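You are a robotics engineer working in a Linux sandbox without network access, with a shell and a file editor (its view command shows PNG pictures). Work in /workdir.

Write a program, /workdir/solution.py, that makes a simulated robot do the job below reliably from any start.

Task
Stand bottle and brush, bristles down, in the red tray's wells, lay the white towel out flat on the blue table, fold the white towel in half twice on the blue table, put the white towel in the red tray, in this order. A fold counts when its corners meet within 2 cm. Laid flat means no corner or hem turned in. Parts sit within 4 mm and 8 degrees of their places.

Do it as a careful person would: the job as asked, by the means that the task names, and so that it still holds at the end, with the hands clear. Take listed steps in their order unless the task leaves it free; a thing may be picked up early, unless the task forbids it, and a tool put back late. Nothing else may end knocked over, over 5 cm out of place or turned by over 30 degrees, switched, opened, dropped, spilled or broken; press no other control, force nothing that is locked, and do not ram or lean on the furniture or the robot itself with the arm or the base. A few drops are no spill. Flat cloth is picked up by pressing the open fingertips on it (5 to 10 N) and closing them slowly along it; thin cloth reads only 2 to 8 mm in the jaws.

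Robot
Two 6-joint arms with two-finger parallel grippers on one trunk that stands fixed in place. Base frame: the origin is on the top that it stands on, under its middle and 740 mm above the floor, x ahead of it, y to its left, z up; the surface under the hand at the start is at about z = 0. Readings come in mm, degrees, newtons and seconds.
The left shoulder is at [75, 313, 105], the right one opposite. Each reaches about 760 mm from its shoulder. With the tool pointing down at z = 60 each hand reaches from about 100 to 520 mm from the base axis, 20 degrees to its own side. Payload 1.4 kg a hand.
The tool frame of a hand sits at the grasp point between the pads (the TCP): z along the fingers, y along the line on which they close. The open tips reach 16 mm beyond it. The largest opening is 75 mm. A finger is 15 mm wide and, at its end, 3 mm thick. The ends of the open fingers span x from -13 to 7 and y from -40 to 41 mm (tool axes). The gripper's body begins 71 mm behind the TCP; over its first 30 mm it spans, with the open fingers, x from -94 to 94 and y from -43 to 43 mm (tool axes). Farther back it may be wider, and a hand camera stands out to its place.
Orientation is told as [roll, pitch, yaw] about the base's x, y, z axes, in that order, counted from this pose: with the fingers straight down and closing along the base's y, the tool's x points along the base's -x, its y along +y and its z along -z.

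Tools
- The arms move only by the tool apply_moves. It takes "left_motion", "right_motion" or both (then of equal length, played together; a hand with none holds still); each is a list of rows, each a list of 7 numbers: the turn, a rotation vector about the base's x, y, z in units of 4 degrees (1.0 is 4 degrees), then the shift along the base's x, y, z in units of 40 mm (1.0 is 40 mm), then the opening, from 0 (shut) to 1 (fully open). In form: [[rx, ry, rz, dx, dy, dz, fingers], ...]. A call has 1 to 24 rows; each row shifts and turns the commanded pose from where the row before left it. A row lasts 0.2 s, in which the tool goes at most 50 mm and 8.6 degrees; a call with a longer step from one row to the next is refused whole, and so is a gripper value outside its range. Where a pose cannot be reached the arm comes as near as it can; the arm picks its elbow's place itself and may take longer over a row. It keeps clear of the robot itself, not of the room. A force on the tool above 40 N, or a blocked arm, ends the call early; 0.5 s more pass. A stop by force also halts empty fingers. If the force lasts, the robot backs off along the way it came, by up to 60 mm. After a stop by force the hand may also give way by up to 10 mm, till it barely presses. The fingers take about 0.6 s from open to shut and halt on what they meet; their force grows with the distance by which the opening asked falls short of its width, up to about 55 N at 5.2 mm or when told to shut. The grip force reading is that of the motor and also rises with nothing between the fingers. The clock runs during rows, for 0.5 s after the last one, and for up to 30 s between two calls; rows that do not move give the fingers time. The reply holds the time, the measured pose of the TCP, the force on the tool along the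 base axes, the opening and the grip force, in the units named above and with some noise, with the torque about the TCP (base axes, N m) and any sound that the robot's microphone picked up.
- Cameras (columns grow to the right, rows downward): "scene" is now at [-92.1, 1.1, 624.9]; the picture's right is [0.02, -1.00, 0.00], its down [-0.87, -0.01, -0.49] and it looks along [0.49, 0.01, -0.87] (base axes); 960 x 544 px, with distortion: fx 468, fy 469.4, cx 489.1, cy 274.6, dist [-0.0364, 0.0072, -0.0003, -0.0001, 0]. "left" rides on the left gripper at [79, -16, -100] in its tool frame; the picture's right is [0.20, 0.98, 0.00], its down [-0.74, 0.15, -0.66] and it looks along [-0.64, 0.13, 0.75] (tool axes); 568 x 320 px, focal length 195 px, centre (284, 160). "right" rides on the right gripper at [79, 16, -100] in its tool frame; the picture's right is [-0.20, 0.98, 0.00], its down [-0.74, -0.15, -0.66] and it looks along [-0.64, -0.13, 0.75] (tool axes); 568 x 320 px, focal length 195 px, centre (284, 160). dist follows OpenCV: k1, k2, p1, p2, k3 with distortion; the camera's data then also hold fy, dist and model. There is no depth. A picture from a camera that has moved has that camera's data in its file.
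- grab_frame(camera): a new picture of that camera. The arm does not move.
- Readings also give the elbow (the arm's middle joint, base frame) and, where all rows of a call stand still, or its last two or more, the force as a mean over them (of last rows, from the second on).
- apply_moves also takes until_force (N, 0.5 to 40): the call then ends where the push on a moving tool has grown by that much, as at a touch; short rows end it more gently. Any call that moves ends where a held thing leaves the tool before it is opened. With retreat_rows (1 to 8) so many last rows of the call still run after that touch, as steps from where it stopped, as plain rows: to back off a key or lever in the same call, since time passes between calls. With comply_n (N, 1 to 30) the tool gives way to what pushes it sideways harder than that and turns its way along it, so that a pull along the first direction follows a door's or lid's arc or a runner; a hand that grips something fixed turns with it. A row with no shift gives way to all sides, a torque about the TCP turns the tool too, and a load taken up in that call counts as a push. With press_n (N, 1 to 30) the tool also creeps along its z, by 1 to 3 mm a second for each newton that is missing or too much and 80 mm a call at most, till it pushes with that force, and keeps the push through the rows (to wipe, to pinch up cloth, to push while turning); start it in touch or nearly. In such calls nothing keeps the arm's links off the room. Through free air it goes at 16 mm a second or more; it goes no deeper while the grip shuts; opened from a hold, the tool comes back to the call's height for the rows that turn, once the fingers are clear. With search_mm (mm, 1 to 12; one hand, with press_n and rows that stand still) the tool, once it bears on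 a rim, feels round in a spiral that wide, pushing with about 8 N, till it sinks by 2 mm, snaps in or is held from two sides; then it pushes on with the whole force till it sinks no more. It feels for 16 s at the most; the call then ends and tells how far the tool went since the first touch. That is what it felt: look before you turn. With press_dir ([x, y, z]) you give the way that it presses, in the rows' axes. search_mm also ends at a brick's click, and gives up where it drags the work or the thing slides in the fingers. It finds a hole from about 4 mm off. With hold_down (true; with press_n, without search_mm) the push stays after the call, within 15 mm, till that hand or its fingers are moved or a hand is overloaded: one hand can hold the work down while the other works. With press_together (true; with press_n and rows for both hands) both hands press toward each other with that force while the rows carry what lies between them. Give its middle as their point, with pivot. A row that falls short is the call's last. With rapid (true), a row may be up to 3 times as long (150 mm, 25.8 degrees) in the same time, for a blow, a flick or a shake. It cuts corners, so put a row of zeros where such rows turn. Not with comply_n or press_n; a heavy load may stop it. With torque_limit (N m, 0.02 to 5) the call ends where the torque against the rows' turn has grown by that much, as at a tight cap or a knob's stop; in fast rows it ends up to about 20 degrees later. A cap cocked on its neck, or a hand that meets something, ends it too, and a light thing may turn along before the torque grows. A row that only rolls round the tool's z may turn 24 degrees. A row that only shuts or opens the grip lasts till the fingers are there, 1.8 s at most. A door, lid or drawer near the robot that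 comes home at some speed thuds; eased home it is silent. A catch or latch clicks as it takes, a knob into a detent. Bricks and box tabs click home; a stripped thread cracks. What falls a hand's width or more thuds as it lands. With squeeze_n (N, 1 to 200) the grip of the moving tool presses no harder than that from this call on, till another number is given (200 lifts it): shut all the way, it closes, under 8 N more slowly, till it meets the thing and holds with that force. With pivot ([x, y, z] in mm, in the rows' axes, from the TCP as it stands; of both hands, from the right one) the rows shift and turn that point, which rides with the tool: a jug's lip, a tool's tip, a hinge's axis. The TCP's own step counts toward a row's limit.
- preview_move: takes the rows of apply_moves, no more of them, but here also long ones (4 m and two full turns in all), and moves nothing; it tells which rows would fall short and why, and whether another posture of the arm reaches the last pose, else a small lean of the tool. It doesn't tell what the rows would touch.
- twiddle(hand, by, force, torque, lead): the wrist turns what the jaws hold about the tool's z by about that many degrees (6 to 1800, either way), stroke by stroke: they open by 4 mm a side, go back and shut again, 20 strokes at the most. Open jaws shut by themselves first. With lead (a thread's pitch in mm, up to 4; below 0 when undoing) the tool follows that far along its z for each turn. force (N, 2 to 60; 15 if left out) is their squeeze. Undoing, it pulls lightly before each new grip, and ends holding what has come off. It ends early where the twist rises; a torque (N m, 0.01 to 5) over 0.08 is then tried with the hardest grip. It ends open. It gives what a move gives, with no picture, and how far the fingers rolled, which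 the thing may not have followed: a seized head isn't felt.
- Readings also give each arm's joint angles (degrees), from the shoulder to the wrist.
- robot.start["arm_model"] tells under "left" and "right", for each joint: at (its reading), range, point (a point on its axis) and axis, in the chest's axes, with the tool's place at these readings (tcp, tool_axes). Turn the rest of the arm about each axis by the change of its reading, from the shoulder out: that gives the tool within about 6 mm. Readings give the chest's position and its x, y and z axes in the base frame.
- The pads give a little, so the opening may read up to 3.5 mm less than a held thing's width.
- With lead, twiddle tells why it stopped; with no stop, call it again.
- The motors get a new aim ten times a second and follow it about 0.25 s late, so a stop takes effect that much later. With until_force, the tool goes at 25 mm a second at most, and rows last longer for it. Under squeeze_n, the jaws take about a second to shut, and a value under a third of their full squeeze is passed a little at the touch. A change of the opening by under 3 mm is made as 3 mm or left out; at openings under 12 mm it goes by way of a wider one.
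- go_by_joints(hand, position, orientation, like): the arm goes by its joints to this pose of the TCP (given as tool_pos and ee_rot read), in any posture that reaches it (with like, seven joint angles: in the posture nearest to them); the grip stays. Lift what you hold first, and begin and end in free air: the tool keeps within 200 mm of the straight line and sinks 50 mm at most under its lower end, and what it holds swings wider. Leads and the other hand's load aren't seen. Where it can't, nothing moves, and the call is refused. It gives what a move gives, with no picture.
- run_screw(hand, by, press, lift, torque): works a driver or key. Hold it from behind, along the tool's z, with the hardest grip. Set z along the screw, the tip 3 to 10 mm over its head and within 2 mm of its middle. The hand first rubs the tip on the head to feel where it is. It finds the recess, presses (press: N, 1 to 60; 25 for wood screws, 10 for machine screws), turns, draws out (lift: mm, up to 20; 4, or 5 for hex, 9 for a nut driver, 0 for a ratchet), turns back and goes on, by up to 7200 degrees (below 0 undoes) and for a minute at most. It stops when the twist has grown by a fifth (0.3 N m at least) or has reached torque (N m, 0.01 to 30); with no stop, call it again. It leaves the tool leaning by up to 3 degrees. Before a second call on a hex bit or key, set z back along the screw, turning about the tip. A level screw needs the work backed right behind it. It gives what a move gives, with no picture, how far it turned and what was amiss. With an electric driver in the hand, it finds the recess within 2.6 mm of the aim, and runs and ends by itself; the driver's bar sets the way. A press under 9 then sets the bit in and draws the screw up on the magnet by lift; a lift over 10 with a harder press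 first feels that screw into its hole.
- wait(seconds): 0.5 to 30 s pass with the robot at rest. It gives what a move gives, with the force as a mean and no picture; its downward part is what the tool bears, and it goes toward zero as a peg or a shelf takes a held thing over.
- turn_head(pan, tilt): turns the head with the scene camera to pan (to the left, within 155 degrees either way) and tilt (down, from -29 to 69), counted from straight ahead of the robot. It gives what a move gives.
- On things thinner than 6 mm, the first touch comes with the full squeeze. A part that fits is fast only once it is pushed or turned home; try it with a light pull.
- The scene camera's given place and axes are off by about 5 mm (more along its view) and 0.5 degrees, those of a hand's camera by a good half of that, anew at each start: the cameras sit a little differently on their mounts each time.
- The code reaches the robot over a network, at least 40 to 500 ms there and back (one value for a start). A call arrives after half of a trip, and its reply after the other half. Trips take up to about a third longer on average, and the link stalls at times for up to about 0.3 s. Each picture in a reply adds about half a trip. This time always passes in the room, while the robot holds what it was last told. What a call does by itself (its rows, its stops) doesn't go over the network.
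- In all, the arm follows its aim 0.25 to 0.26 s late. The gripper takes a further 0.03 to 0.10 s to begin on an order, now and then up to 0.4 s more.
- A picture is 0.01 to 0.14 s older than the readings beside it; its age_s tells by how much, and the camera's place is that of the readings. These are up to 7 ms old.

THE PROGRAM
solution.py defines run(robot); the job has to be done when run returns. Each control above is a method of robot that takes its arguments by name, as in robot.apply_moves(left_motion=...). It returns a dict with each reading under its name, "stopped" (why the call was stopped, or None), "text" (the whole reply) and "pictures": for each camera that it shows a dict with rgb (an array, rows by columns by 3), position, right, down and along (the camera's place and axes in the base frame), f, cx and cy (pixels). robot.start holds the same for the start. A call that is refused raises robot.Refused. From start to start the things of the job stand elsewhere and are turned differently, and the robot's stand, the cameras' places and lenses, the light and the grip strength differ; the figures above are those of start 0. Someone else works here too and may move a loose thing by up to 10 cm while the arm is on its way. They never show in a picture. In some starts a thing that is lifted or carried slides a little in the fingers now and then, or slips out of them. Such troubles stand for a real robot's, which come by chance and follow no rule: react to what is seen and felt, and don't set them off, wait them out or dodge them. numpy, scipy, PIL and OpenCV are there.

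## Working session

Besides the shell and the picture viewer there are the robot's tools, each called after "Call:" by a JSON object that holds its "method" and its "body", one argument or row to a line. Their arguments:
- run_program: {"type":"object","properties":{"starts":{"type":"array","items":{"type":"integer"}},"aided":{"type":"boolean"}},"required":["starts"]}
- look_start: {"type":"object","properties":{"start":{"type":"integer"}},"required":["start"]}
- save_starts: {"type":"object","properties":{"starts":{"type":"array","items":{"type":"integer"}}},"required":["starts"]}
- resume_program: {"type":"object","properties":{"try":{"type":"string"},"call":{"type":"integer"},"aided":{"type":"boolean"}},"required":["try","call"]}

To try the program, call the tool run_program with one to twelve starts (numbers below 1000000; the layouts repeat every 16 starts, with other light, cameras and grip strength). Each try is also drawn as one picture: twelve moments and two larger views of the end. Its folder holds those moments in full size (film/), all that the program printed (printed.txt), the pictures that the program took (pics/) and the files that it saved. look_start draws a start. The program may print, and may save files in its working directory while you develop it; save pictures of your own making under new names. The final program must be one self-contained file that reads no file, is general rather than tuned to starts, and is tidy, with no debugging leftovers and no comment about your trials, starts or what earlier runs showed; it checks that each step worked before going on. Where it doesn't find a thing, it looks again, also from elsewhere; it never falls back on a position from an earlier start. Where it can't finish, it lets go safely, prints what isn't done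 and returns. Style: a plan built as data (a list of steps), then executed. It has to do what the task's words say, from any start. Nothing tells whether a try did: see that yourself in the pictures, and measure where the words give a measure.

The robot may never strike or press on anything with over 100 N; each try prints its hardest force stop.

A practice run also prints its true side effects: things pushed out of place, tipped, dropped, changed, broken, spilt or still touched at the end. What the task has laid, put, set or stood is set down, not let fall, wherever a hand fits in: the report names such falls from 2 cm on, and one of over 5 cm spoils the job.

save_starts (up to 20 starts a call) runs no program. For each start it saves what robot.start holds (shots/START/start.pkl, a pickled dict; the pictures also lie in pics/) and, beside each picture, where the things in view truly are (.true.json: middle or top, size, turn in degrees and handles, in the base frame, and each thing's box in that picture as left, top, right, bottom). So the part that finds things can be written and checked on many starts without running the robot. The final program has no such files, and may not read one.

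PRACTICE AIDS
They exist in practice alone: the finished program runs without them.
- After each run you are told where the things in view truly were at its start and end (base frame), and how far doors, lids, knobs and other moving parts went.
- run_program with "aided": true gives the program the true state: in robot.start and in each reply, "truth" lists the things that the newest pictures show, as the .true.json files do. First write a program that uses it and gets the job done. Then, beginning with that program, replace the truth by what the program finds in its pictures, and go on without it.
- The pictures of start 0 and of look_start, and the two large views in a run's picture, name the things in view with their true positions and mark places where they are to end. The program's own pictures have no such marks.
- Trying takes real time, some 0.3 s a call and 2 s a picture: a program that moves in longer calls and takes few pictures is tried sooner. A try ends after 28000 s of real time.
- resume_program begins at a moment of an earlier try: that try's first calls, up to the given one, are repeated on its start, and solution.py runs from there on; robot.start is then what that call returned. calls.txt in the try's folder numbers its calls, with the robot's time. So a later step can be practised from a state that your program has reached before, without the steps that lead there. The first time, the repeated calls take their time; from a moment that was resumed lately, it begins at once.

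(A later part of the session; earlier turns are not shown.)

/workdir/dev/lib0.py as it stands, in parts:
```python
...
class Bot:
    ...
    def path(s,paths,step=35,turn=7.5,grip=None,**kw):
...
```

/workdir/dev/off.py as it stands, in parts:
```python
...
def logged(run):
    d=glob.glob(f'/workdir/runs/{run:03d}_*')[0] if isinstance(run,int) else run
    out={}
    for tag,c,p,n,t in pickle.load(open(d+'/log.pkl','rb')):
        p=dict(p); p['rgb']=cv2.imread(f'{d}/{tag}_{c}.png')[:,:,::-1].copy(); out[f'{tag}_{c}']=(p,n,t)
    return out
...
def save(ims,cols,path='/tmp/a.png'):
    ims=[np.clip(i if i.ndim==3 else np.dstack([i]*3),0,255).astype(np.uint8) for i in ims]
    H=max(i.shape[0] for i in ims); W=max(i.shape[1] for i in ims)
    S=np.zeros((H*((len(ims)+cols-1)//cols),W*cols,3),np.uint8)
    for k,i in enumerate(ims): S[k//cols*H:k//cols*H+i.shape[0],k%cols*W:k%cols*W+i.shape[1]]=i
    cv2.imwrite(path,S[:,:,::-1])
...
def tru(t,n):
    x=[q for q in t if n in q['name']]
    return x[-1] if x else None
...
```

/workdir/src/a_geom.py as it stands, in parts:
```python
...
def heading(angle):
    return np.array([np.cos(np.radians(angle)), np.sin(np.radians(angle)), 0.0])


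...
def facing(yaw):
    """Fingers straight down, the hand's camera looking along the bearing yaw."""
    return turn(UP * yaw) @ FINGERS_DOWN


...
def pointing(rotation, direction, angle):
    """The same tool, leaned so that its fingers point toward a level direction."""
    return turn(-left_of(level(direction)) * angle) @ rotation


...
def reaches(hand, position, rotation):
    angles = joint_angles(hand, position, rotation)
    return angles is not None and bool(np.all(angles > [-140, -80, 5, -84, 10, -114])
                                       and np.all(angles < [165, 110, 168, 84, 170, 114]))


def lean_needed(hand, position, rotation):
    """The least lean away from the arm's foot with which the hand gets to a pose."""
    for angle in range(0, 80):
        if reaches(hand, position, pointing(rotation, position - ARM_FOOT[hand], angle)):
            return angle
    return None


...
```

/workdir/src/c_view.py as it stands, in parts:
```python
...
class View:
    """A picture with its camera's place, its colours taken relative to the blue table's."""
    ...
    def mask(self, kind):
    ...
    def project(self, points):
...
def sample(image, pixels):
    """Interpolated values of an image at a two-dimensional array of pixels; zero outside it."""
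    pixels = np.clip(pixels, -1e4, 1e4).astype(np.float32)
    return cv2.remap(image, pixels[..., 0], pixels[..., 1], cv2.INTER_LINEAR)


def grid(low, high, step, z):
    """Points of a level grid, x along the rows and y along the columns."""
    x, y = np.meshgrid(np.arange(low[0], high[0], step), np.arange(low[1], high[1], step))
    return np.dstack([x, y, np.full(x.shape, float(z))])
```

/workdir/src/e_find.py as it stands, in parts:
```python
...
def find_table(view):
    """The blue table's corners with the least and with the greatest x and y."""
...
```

```bash
cd /workdir && ls runs/011_start0 runs/013_start0 runs/014_start0 runs/018_start0 | tr '\n' ' '; for r in 011 013 014 018; do echo; echo == $r; grep -h -i 'towel\|corners' runs/${r}_start0/printed.txt | cut -c1-170 | head -12; done
```

```text
runs/011_start0: 01_left.png 01_scene.png 02_left.png 02_scene.png 03_left.png 03_scene.png 06_scene.png 07a_left.png 07a_right.png 07b_left.png 07b_right.png 08_left.png 08_scene.png 09_left.png 09_right.png 09_scene.png 09x_left.png 09x_scene.png 10_left.png 10_scene.png 11_scene.png calls.txt film film.png log.pkl pics printed.txt solution.py  runs/013_start0: 00_scene.png 01_right.png 01_scene.png 01x_right.png 01x_scene.png 02_right.png 02_scene.png 03a_right.png 03b_right.png 03h_right.png 04_right.png 04_scene.png 05_right.png 05_scene.png 06_right.png 06_scene.png 07_right.png 07_scene.png 08_right.png 08_scene.png 09_scene.png calls.txt film film.png log.pkl pics printed.txt solution.py  runs/014_start0: 02_scene.png 03a_right.png 03b_right.png 03h_right.png 04_right.png 04_scene.png 05_right.png 05_scene.png 06_right.png 06_scene.png 07_right.png 07_scene.png 08_right.png 08_scene.png 09_scene.png calls.txt film film.png log.pkl pics printed.txt solution.py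  runs/018_start0: 00_scene.png 01_left.png 02_left.png 02_scene.png 03_left.png 03_scene.png 04b_left.png 05_left.png 05_scene.png 06_left.png 06_scene.png 07_left.png 07_scene.png 08_left.png 08_scene.png 09_left.png 09_scene.png 10_left.png 10_scene.png 11_left.png 11_scene.png calls.txt film film.png log.pkl pics printed.txt solution.py 
== 011
  towel 01 [[158.0, -444.0, 75.0], [194.0, -429.0, 331.0], [163.0, -21.0, 297.0], [153.0, -28.0, 56.0]] 339.0 0.12 sides [259. 411. 241. 416.] {}
  towel 02 [[209.0, -433.0, 3.0], [306.0, -409.0, 193.0], [277.0, -8.0, 191.0], [196.0, -19.0, 3.0]] 220.0 0.39 sides [215. 402. 205. 414.] {}
  towel 03 [[249.0, -436.0, 3.0], [513.0, -406.0, 10.0], [487.0, -7.0, 16.0], [230.0, -14.0, 3.0]] 45.0 0.93 sides [266. 400. 257. 422.] {}
  towel 06 [[249.0, -436.0, 3.0], [543.0, -415.0, 3.0], [522.0, -4.0, 3.0], [230.0, -14.0, 3.0]] 11.0 1.0 sides [295. 412. 292. 422.] {}
  towel 08 [[483.0, -411.0, 73.0], [539.0, -417.0, 3.0], [519.0, 0.0, 3.0], [460.0, -11.0, 75.0]] 85.0 0.54 sides [ 90. 417.  94. 401.] {}
  towel 09 [[520.0, -409.0, 19.0], [540.0, -416.0, 6.0], [522.0, 0.0, 3.0], [498.0, -8.0, 21.0]] 31.0 0.52 sides [ 25. 416.  31. 402.] {}
  towel 09x [[538.0, -406.0, 25.0], [540.0, -417.0, 4.0], [509.0, 0.0, 3.0], [499.0, -3.0, 11.0]] 25.0 0.52 sides [ 24. 418.  13. 405.] {}
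  towel 10 [[544.0, -406.0, 21.0], [540.0, -417.0, 3.0], [530.0, -5.0, 3.0], [519.0, -7.0, 16.0]] 21.0 0.53 sides [ 21. 412.  17. 400.] {}
  towel 11 [[544.0, -406.0, 21.0], [540.0, -417.0, 3.0], [530.0, -5.0, 3.0], [519.0, -7.0, 16.0]] 21.0 0.53 sides [ 21. 412.  17. 400.] {}

== 013
  towel 00 [[544.0, -406.0, 21.0], [540.0, -417.0, 3.0], [530.0, -5.0, 3.0], [519.0, -7.0, 16.0]] 21.0 0.53 sides [ 21. 412.  17. 400.] {}
  towel 01 [[543.0, -402.0, 23.0], [542.0, -416.0, 4.0], [536.0, -11.0, 3.0], [525.0, -14.0, 13.0]] 23.0 0.52 sides [ 24. 405.  15. 389.] {}
  towel 01x [[423.0, -404.0, 25.0], [426.0, -416.0, 5.0], [408.0, -26.0, 3.0], [398.0, -29.0, 13.0]] 25.0 0.49 sides [ 24. 390.  14. 376.] {}
  towel 02 [[409.0, -406.0, 21.0], [404.0, -416.0, 3.0], [391.0, 0.0, 3.0], [379.0, -1.0, 15.0]] 21.0 0.51 sides [ 21. 416.  17. 406.] {}
  towel 04 [[406.0, -411.0, 20.0], [396.0, -420.0, 7.0], [395.0, -2.0, 3.0], [382.0, -3.0, 16.0]] 22.0 0.51 sides [ 19. 418.  18. 409.] {}
  towel 05 [[398.0, -306.0, 129.0], [375.0, -326.0, 130.0], [395.0, -2.0, 3.0], [382.0, -3.0, 16.0]] 133.0 0.4 sides [ 30. 349.  18. 324.] {}
  towel 06 [[399.0, -75.0, 83.0], [388.0, -95.0, 82.0], [395.0, -2.0, 3.0], [382.0, -3.0, 16.0]] 117.0 0.29 sides [ 23. 122.  18. 100.] {}
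  towel 07 [[394.0, 3.0, 18.0], [356.0, -52.0, 50.0], [396.0, 1.0, 3.0], [383.0, 2.0, 11.0]] 66.0 0.27 sides [74. 81. 15. 13.] {}
  towel 08 [[394.0, 4.0, 12.0], [354.0, -72.0, 30.0], [396.0, 1.0, 3.0], [384.0, 2.0, 11.0]] 54.0 0.27 sides [88. 88. 14. 10.] {}
  towel 09 [[395.0, 4.0, 12.0], [382.0, -18.0, 49.0], [396.0, 1.0, 3.0], [384.0, 3.0, 11.0]] 49.0 0.27 sides [45. 52. 15. 11.] {}

== 014
  towel 02 [[409.0, -406.0, 21.0], [404.0, -416.0, 3.0], [391.0, 0.0, 3.0], [379.0, -1.0, 15.0]] 21.0 0.51 sides [ 21. 416.  17. 406.] {}
  towel 04 [[413.0, -401.0, 21.0], [410.0, -411.0, 3.0], [373.0, -5.0, 10.0], [369.0, -2.0, 17.0]] 41.0 0.5 sides [ 21. 408.   9. 401.] {}
  towel 05 [[413.0, -401.0, 21.0], [409.0, -411.0, 3.0], [374.0, -99.0, 125.0], [374.0, -115.0, 135.0]] 143.0 0.39 sides [ 21. 337.  19. 310.] {}
  towel 06 [[413.0, -401.0, 21.0], [409.0, -411.0, 3.0], [389.0, -314.0, 114.0], [383.0, -329.0, 119.0]] 119.0 0.28 sides [ 21. 149.  17. 125.] {}
  towel 07 [[414.0, -402.0, 21.0], [411.0, -412.0, 3.0], [389.0, -374.0, 56.0], [382.0, -384.0, 56.0]] 56.0 0.26 sides [21. 69. 12. 51.] {}
  towel 08 [[413.0, -402.0, 21.0], [410.0, -412.0, 3.0], [396.0, -394.0, 41.0], [388.0, -399.0, 53.0]] 53.0 0.26 sides [21. 44. 15. 41.] {}
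  towel 09 [[413.0, -403.0, 21.0], [411.0, -412.0, 3.0], [401.0, -403.0, 27.0], [391.0, -428.0, 11.0]] 35.0 0.27 sides [20. 28. 31. 35.] {}

== 018
  towel 00 [[413, -403, 21], [411, -412, 3], [401, -403, 27], [391, -428, 11]] 35.0 0.27 xy [9, 13, 27, 33, 12, 26]
  towel 02 [[413, -403, 21], [411, -412, 3], [401, -403, 27], [391, -428, 11]] 35.0 0.27 xy [9, 13, 27, 33, 12, 26]
  towel 03 [[413, -403, 21], [411, -412, 3], [401, -403, 27], [391, -428, 11]] 35.0 0.27 xy [9, 13, 27, 33, 12, 26]
  towel 05 [[414, -401, 20], [411, -411, 3], [403, -396, 27], [395, -421, 14]] 43.0 0.27 xy [10, 17, 26, 28, 12, 19]
  towel 06 [[348, -160, 20], [345, -171, 3], [336, -157, 27], [329, -182, 14]] 106.0 0.22 xy [11, 17, 26, 29, 12, 19]
  towel 07 [[347, -86, 20], [344, -96, 3], [335, -82, 26], [328, -107, 14]] 109.0 0.23 xy [10, 17, 26, 28, 13, 19]
  towel 08 [[338, -5, 15], [333, -8, 3], [328, 4, 40], [319, -6, 9]] 95.0 0.23 xy [6, 13, 13, 19, 13, 14]
  towel 09 [[341, 61, 20], [335, 55, 7], [332, 74, 30], [321, 52, 19]] 44.0 0.26 xy [8, 19, 25, 22, 16, 14]
  towel 10 [[340, 61, 20], [336, 55, 7], [332, 74, 30], [321, 52, 19]] 41.0 0.27 xy [7, 19, 25, 21, 15, 15]
  towel 11 [[340, 61, 20], [336, 55, 7], [332, 74, 30], [321, 52, 19]] 41.0 0.27 xy [7, 19, 25, 21, 15, 15]
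```

```bash
cd /workdir && cat > /tmp/t2.py <<'E'
exec(open('/workdir/dev/off.py').read())
def im(r,n,box=None,k=1):
    i=cv2.imread(f'/workdir/runs/{r}/{n}.png')[:,:,::-1]
    if box: i=i[box[1]:box[3],box[0]:box[2]]
    return cv2.resize(i,None,fx=k,fy=k,interpolation=cv2.INTER_CUBIC)
B=(430,90,830,370)
save([im('022_start0','000_scene',B,1.4),im('011_start0','06_scene',B,1.4),im('011_start0','11_scene',B,1.4),im('014_start0','09_scene',B,1.4),im('011_start0','09_left'),im('014_start0','07_right')],2)
E
python3 /tmp/t2.py
```

```text
(no output)
```

View /tmp/a.png

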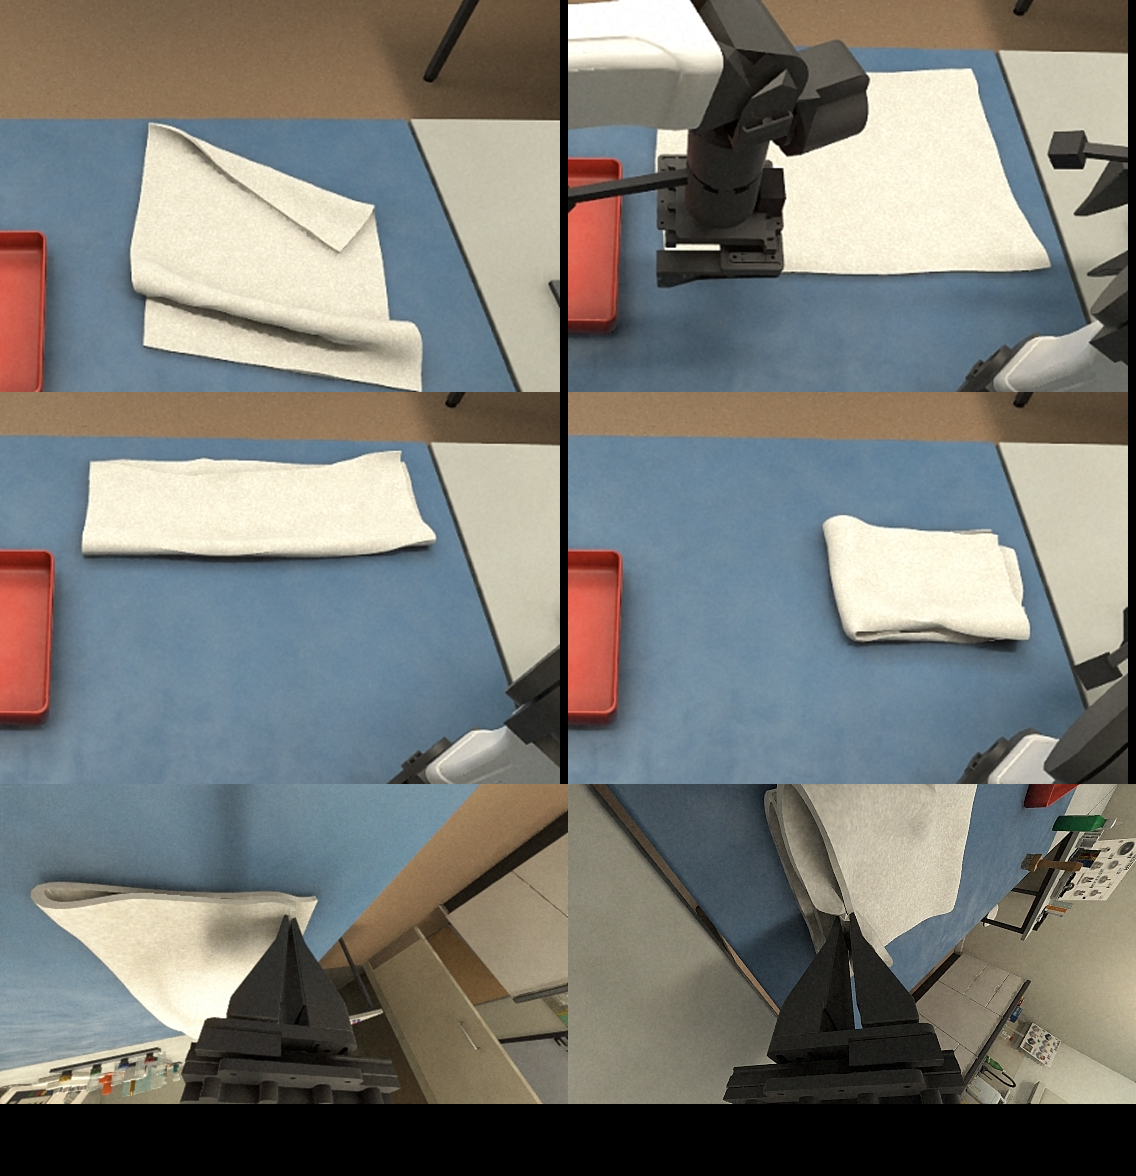

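```bash
cd /workdir && cat > /tmp/t3.py <<'E'
exec(open('/workdir/dev/off.py').read())
ims=[]
for s in range(16):
    d=f'/workdir/runs/022_start{s}'
    if os.path.exists(d): p,n,t=logged(d)['000_scene']
    elif os.path.exists(f'/workdir/runs/021_start{s}'): p,n,t=logged(f'/workdir/runs/021_start{s}')['00_scene']
    else: continue
    v=View(p); T=find_table(v)
    G=grid((40,T[0,1]-40),(620,T[0,1]+520),2.0,5)
    px=v.project(G)
    rgb=sample(v.rgb,px); L=sample(v.light,px); m=sample(v.mask('white'),px)>.5
    c=np.array(tru(t,'towel')['own_corners'])
    side=sample(v.light,v.project(np.array([[[400,T[0,1]-40,0],[470,T[0,1]-40,0],[610,T[0,1]+300,0]]])))
    mid=sample(v.light,v.project(np.array([[c.mean(0)]])))
    print(s,T[0,1].round(),c[:,:2].astype(int).tolist(),np.round(side,2).tolist(),np.round(mid,2).tolist())
    cs,_=cv2.findContours(m.astype(np.uint8),cv2.RETR_EXTERNAL,cv2.CHAIN_APPROX_NONE)
    rgb=rgb.copy(); cv2.drawContours(rgb,cs,-1,(255,0,255),1)
    for q in c: cv2.circle(rgb,tuple(int(a) for a in (q[:2]-G[0,0,:2])/2),2,(255,0,0),-1)
    ims.append(np.ascontiguousarray(rgb.transpose(1,0,2)[::-1,::-1]))
save(ims,5)
E
python3 /tmp/t3.py
```

```text
0 -454.0 [[350, -307], [555, -96], [234, -71], [179, -355]] [[0.4300000071525574, 0.4300000071525574, -0.09000000357627869]] [[0.6100000143051147]]
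1 -468.0 [[318, -276], [557, -104], [245, -23], [141, -293]] [[0.5, 0.49000000953674316, -0.07000000029802322]] [[0.7099999785423279]]
2 -462.0 [[397, -282], [503, -8], [198, -110], [258, -394]] [[0.47999998927116394, 0.47999998927116394, 0.019999999552965164]] [[0.6499999761581421]]
3 -458.0 [[341, -310], [401, -22], [116, -173], [222, -443]] [[0.4399999976158142, 0.4399999976158142, -0.11999999731779099]] [[0.5799999833106995]]
4 -460.0 [[302, -236], [442, 22], [127, -39], [149, -328]] [[0.41999998688697815, 0.38999998569488525, -0.07999999821186066]] [[0.6499999761581421]]
5 -512.0 [[321, -377], [538, -178], [219, -135], [147, -416]] [[0.49000000953674316, 0.5099999904632568, 0.12999999523162842]] [[0.6499999761581421]]
6 -454.0 [[324, -291], [569, -129], [260, -36], [146, -302]] [[0.41999998688697815, 0.4000000059604645, -0.1899999976158142]] [[0.6499999761581421]]
7 -556.0 [[280, -415], [468, -189], [146, -188], [112, -476]] [[0.5600000023841858, 0.5600000023841858, 0.019999999552965164]] [[0.7200000286102295]]
8 -560.0 [[329, -391], [418, -111], [119, -232], [197, -511]] [[0.46000000834465027, 0.44999998807907104, -0.14000000059604645]] [[0.6499999761581421]]
9 -458.0 [[330, -330], [477, -75], [160, -129], [175, -418]] [[0.47999998927116394, 0.46000000834465027, -0.05999999865889549]] [[0.6399999856948853]]
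11 -514.0 [[349, -356], [411, -68], [125, -217], [230, -487]] [[0.4300000071525574, 0.41999998688697815, 0.019999999552965164]] [[0.6299999952316284]]
12 -454.0 [[321, -329], [544, -138], [227, -83], [146, -362]] [[0.38999998569488525, 0.38999998569488525, -0.10000000149011612]] [[0.6000000238418579]]
13 -464.0 [[340, -286], [536, -66], [214, -54], [171, -341]] [[0.44999998807907104, 0.4399999976158142, -0.05999999865889549]] [[0.5400000214576721]]
14 -414.0 [[279, -212], [391, 60], [83, -36], [138, -321]] [[0.5299999713897705, 0.5299999713897705, 0.029999999329447746]] [[0.6899999976158142]]
15 -354.0 [[295, -226], [380, 56], [83, -69], [165, -348]] [[0.44999998807907104, 0.4300000071525574, -0.07000000029802322]] [[0.5899999737739563]]
```

View /tmp/a.png

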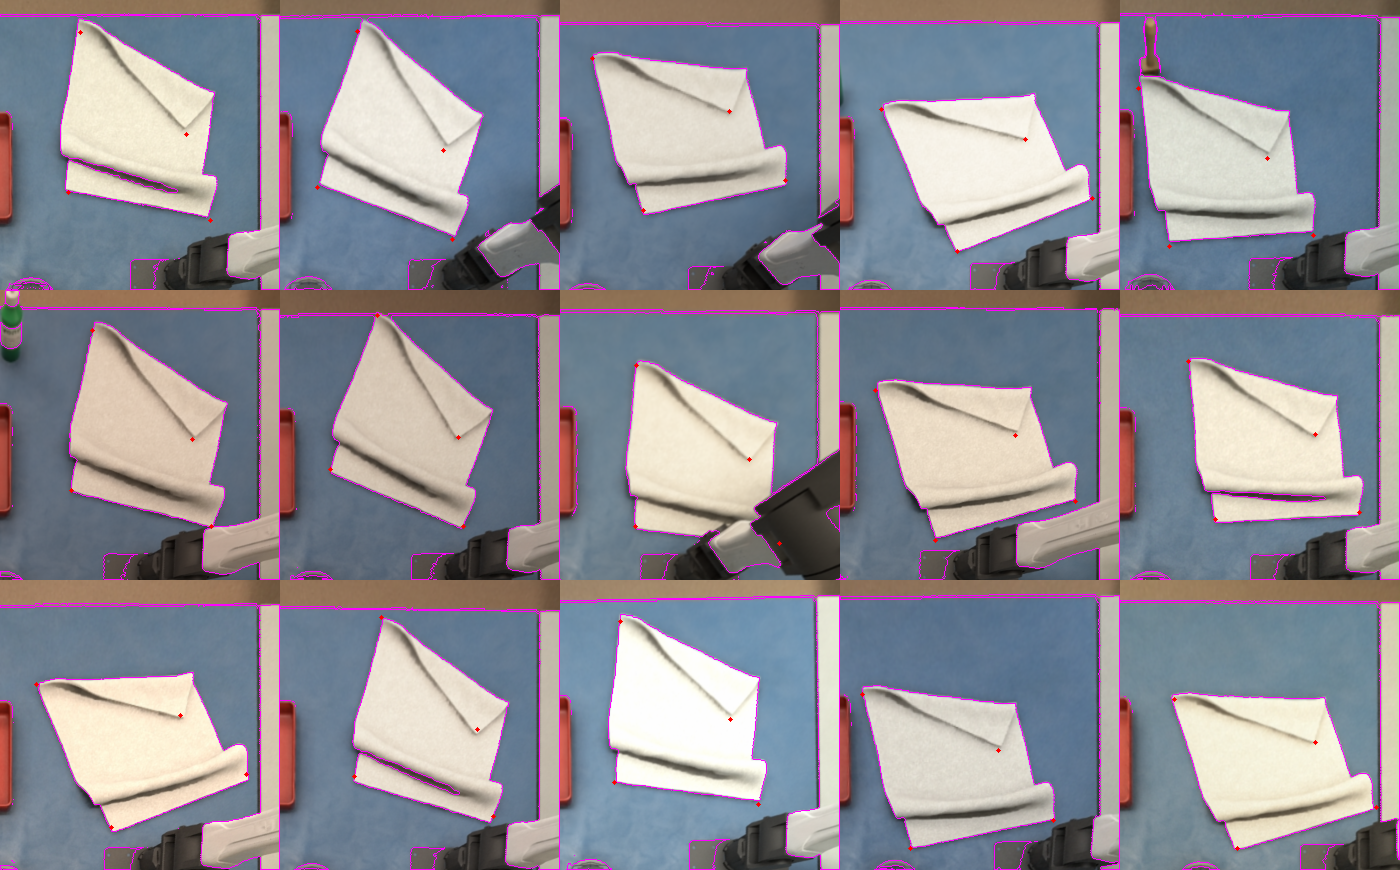

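```bash
cd /workdir && cat dev/e10.py dev/e11.py; for r in 015 016 017; do echo == $r; grep -h 'towel' runs/${r}_start0/printed.txt | cut -c1-150 | head -5; done; cat > /tmp/t4.py <<'E'
exec(open('/workdir/dev/off.py').read())
for name,h,R,z in (('hang R','right',facing(-90),325),('pinch R',"right",facing(-90),45),('rel2','right',pointing(facing(0),heading(90),45),42),('rel2b','right',pointing(facing(0),heading(90),20),150)):
    print(name,[(y,next((x for x in range(100,400,5) if reaches(h,np.array([x,y,z]),R)),None)) for y in (-300,-350,-400,-450,-500)])
print([(y,[lean_needed('left',np.array([x,y,z]),facing(-90)) for x,z in ((160,325),(400,325),(450,40),(340,135))]) for y in (83,-17,-117)])
print([(y,[t for t in range(20,80,5) if reaches('left',np.array([265,y,40]),pointing(facing(0),heading(-90),t))]) for y in (-105,-205,-305)])
E
python3 /tmp/t4.py
```

```text
def run(robot):
    rig=Rig(robot)
    def look(tag,h='left'): show(rig,tag,[h]); c=true_towel(rig,tag); snap(rig,h,tag); return c
    c=true_towel(rig,'00')
    land(rig,'right',np.array([340,-255,32.]),facing(0),30,force=5,top=65); look('01','right')
    rig.play({'right':[(0*UP,np.array([-60,150,0])/10,30)]*10},press_n=5,press_dir=[0,0,-1]); look('02','right')
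    rig.lift_off(['right'],30); park(rig,['right']); c=true_towel(rig,'03')
    e=c[1]+[-72,207,0]; v=heading(-90)
    rig.go('left',[280,100,150],facing(0))
    lip_pinch(rig,'left',e,v,0,70,48,18,'04',z=22,top=55)
    rig.lift_off(['left']); look('05')
    S=rig.position('left')
    rig.move({'left':[(S+[0,-30,80],facing(0)),(S+[0,-80,170],facing(0)),(S+[0,-100,230],facing(0))]},pace=20); look('06')
    rig.move({'left':[([265,50,265],facing(0)),([265,255,265],facing(0))]},pace=25); look('07')
    P=lambda y,z,t:([265,y,z],pointing(facing(0),heading(90),t))
    rig.move({'left':[P(255,215,0),P(215,170,5),P(160,115,15)]},pace=15); look('08')
    rig.move({'left':[P(110,65,25),P(88,42,30)]},pace=12); look('09')
    rig.fingers(['left'],45,2); look('10')
    rig.move({'left':[P(70,75,30),P(60,130,10)]},pace=15)
    park(rig); look('11')
def run(robot):
    rig=Rig(robot); rig.gap['left']=0
    def look(tag,h='left'): show(rig,tag,[h]); c=true_towel(rig,tag); snap(rig,h,tag); return c
    P=lambda x,y,z,t:([x,y,z],pointing(facing(0),heading(-90),t))
    rig.move({'left':[P(282,-80,85,25),P(272,-20,115,30)]},pace=15); look('06')
    rig.move({'left':[P(265,70,112,30)]},pace=15); look('07')
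    rig.move({'left':[P(265,165,100,20)]},pace=15); look('08')
    rig.move({'left':[P(265,215,72,10),P(265,245,42,0)]},pace=12); look('09')
    rig.fingers(['left'],45,1); look('10')
    rig.move({'left':[P(265,245,130,0)]},pace=15)
    park(rig); look('11')
== 015
  towel 02 [[409.0, -406.0, 21.0], [404.0, -416.0, 3.0], [391.0, 0.0, 3.0], [379.0, -1.0, 15.0]] 21.0 0.51 sides [ 21. 416.  17. 406.] {}
  towel 04 [[416.0, -398.0, 21.0], [413.0, -408.0, 3.0], [386.0, -7.0, 14.0], [377.0, -12.0, 22.0]] 33.0 0.51 sides [ 21. 402.  13. 388.] {}
  towel 05 [[416.0, -398.0, 21.0], [413.0, -408.0, 3.0], [398.0, -120.0, 130.0], [388.0, -125.0, 137.0]] 139.0 0.4 sides [ 21. 315.  13. 298.] {}
  towel 06 [[416.0, -398.0, 21.0], [413.0, -408.0, 3.0], [403.0, -186.0, 153.0], [392.0, -192.0, 161.0]] 161.0 0.34 sides [ 21. 268.  15. 250.] {}
  towel 07 [[416.0, -398.0, 21.0], [413.0, -408.0, 3.0], [404.0, -246.0, 87.0], [393.0, -253.0, 95.0]] 95.0 0.34 sides [ 21. 183.  15. 164.] {}
== 016
  towel 00 [[413, -403, 21], [411, -412, 3], [401, -403, 27], [391, -428, 11]] 35.0 0.27 xy [9, 13, 27, 33, 12, 26]
  towel 01 [[413, -403, 21], [411, -412, 3], [401, -403, 26], [391, -428, 12]] 37.0 0.27 xy [9, 13, 27, 33, 12, 26]
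  towel 02 [[362, -254, 21], [360, -264, 3], [350, -255, 26], [341, -280, 12]] 37.0 0.27 xy [10, 13, 27, 33, 12, 25]
  towel 03 [[362, -254, 21], [360, -264, 3], [350, -255, 26], [341, -280, 12]] 35.0 0.27 xy [10, 13, 27, 33, 12, 25]
  towel 05 [[360, -265, 20], [357, -274, 3], [349, -262, 25], [338, -288, 12]] 42.0 0.25 xy [9, 14, 28, 32, 11, 24]
== 017
  towel 06 [[354, -153, 20], [351, -163, 3], [342, -151, 25], [334, -178, 13]] 110.0 0.21 xy [10, 15, 28, 32, 12, 23]
  towel 07 [[348, -69, 20], [345, -79, 3], [343, -58, 25], [330, -88, 15]] 121.0 0.21 xy [10, 21, 33, 26, 12, 17]
  towel 08 [[346, 8, 27], [339, 6, 3], [342, 27, 59], [327, 2, 30]] 113.0 0.22 xy [7, 21, 29, 20, 19, 13]
  towel 09 [[341, 66, 19], [334, 54, 8], [339, 88, 28], [322, 58, 19]] 54.0 0.25 xy [14, 34, 34, 21, 22, 13]
  towel 10 [[341, 66, 19], [334, 54, 8], [339, 88, 28], [322, 58, 19]] 44.0 0.27 xy [14, 34, 34, 21, 22, 13]
hang R [(-300, None), (-350, None), (-400, None), (-450, None), (-500, None)]
pinch R [(-300, 100), (-350, 100), (-400, 100), (-450, 100), (-500, 100)]
rel2 [(-300, 100), (-350, 100), (-400, 100), (-450, None), (-500, None)]
rel2b [(-300, 250), (-350, None), (-400, None), (-450, None), (-500, None)]
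[(83, [39, 37, 0, 0]), (-17, [37, 46, 10, 8]), (-117, [44, 58, 26, 22])]
[(-105, [20, 25, 30, 35, 40, 45, 50, 55, 60, 65, 70, 75]), (-205, [20, 25, 30, 35, 40, 45, 50, 55, 60, 65, 70, 75]), (-305, [45, 50, 55, 60, 65, 70, 75])]
```

```bash
cd /workdir && tail -18 runs/014_start0/solution.py | head -15; grep -v towel runs/014_start0/printed.txt | cut -c1-140 | head -16; grep -A8 'def edge_pinch' dev/lib0.py; grep -A8 'def squeeze' dev/lib0.py | head -5
```

```text
def run(robot):
    b=Bot(robot)
    def look(tag,h='right'): b.show(tag,[h]); c=b.towel(tag); b.pic(h,tag); return c
    c=b.towel('02')
    v=unit(c[1]-c[2]); u=np.array([-v[1],v[0],0])
    e=c[2]-u*62
    b.go('right',[330,-200,120],tool(0,0))
    edge_pinch(b,'right',e,v,ang(u),50,34,10,.9,'03',n=6); unpress(b,'right',15)
    c=look('04')
    if b.now['right_opening']<1: return
    S=b.pose('right')[0]; E=c[1]-u*62-v*5
    def way(t,z,f): return (np.r_[(S+(E-S)*t)[:2],z],rot(np.cross([0,0,-1.],v)*-f)@tool(ang(u),0))
    b.path({'right':[way(.08,80,-8),way(.28,150,0)]},step=18); look('05')
    b.path({'right':[way(.5,180,15),way(.7,155,30),way(.85,110,40)]},step=18); look('06')
    b.path({'right':[way(.95,65,45),way(1,42,45)]},step=10); look('07')
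hover          t=138.8 R [329.8, -11.9, 59.1] [-9.5, -1.1, 2.3] F[2.1, 1.9, 2.1] o50.7 g0.1 
down           t=141.5 R [330.9, -8.4, 23.0] [-9.5, -1.1, 2.1] F[1.7, 1.0, 5.0] o50.3 g0.2 
pressed        t=143.6 R [330.8, -8.2, 22.7] [-9.4, -1.2, 2.1] F[3.9, 3.3, 8.0] o50.3 g0.1 
pinched        t=147.0 R [331.9, -19.5, 23.5] [-8.1, -2.6, 2.3] F[2.1, 4.8, 9.8] o6.1 g44.8 
04             t=148.3 R [330.7, -24.7, 25.6] [-8.6, -1.8, 2.1] F[-0.2, 1.9, 1.7] o6.1 g44.5 
05             t=151.9 R [336.2, -137.1, 141.2] [-2.5, 0.9, 1.9] F[4.6, 4.1, 2.4] o6.1 g43.9 
06             t=156.4 R [343.5, -345.9, 114.3] [34.8, -0.1, 2.6] F[-1.1, 2.2, -0.3] o5.8 g42.6  row 15 (row 15: joint 4 at its end (1 is at
07             t=159.8 R [344.1, -399.3, 48.1] [41.3, 0.4, 2.5] F[-2.1, 2.6, -0.5] o5.8 g43.0 
08             t=166.4 R [345.1, -400.9, 47.1] [41.2, 0.3, 2.4] F[-2.2, 1.8, 1.3] o22.8 g0.1 
def edge_pinch(b,h,e,v,az,op,inner,phi,mode,tag,press=7,n=None):
    axis=np.cross([0,0,-1.],v)
    R=rot(axis*phi)@tool(az,0)
    w=R[:,1]*np.sign(R[:,1]@v)
    p=e+v*(inner-op/2*(w@v))-R[:,2]*16
    pinch(b,h,p,R,op,tag,shift=v*op/2*mode,press=press,n=n,top=42+op/2*np.sin(np.radians(phi)))
def sync(b):
    for h in HANDS: b.aim[h]=b.pose(h)
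def unpress(b,h,dz=25):
def squeeze(b,h):
    for i in range(2):
        if b.now[h+'_finger_force']>45: break
        b.play({h:[[0]*7]}); b.show('resq',[h])
```

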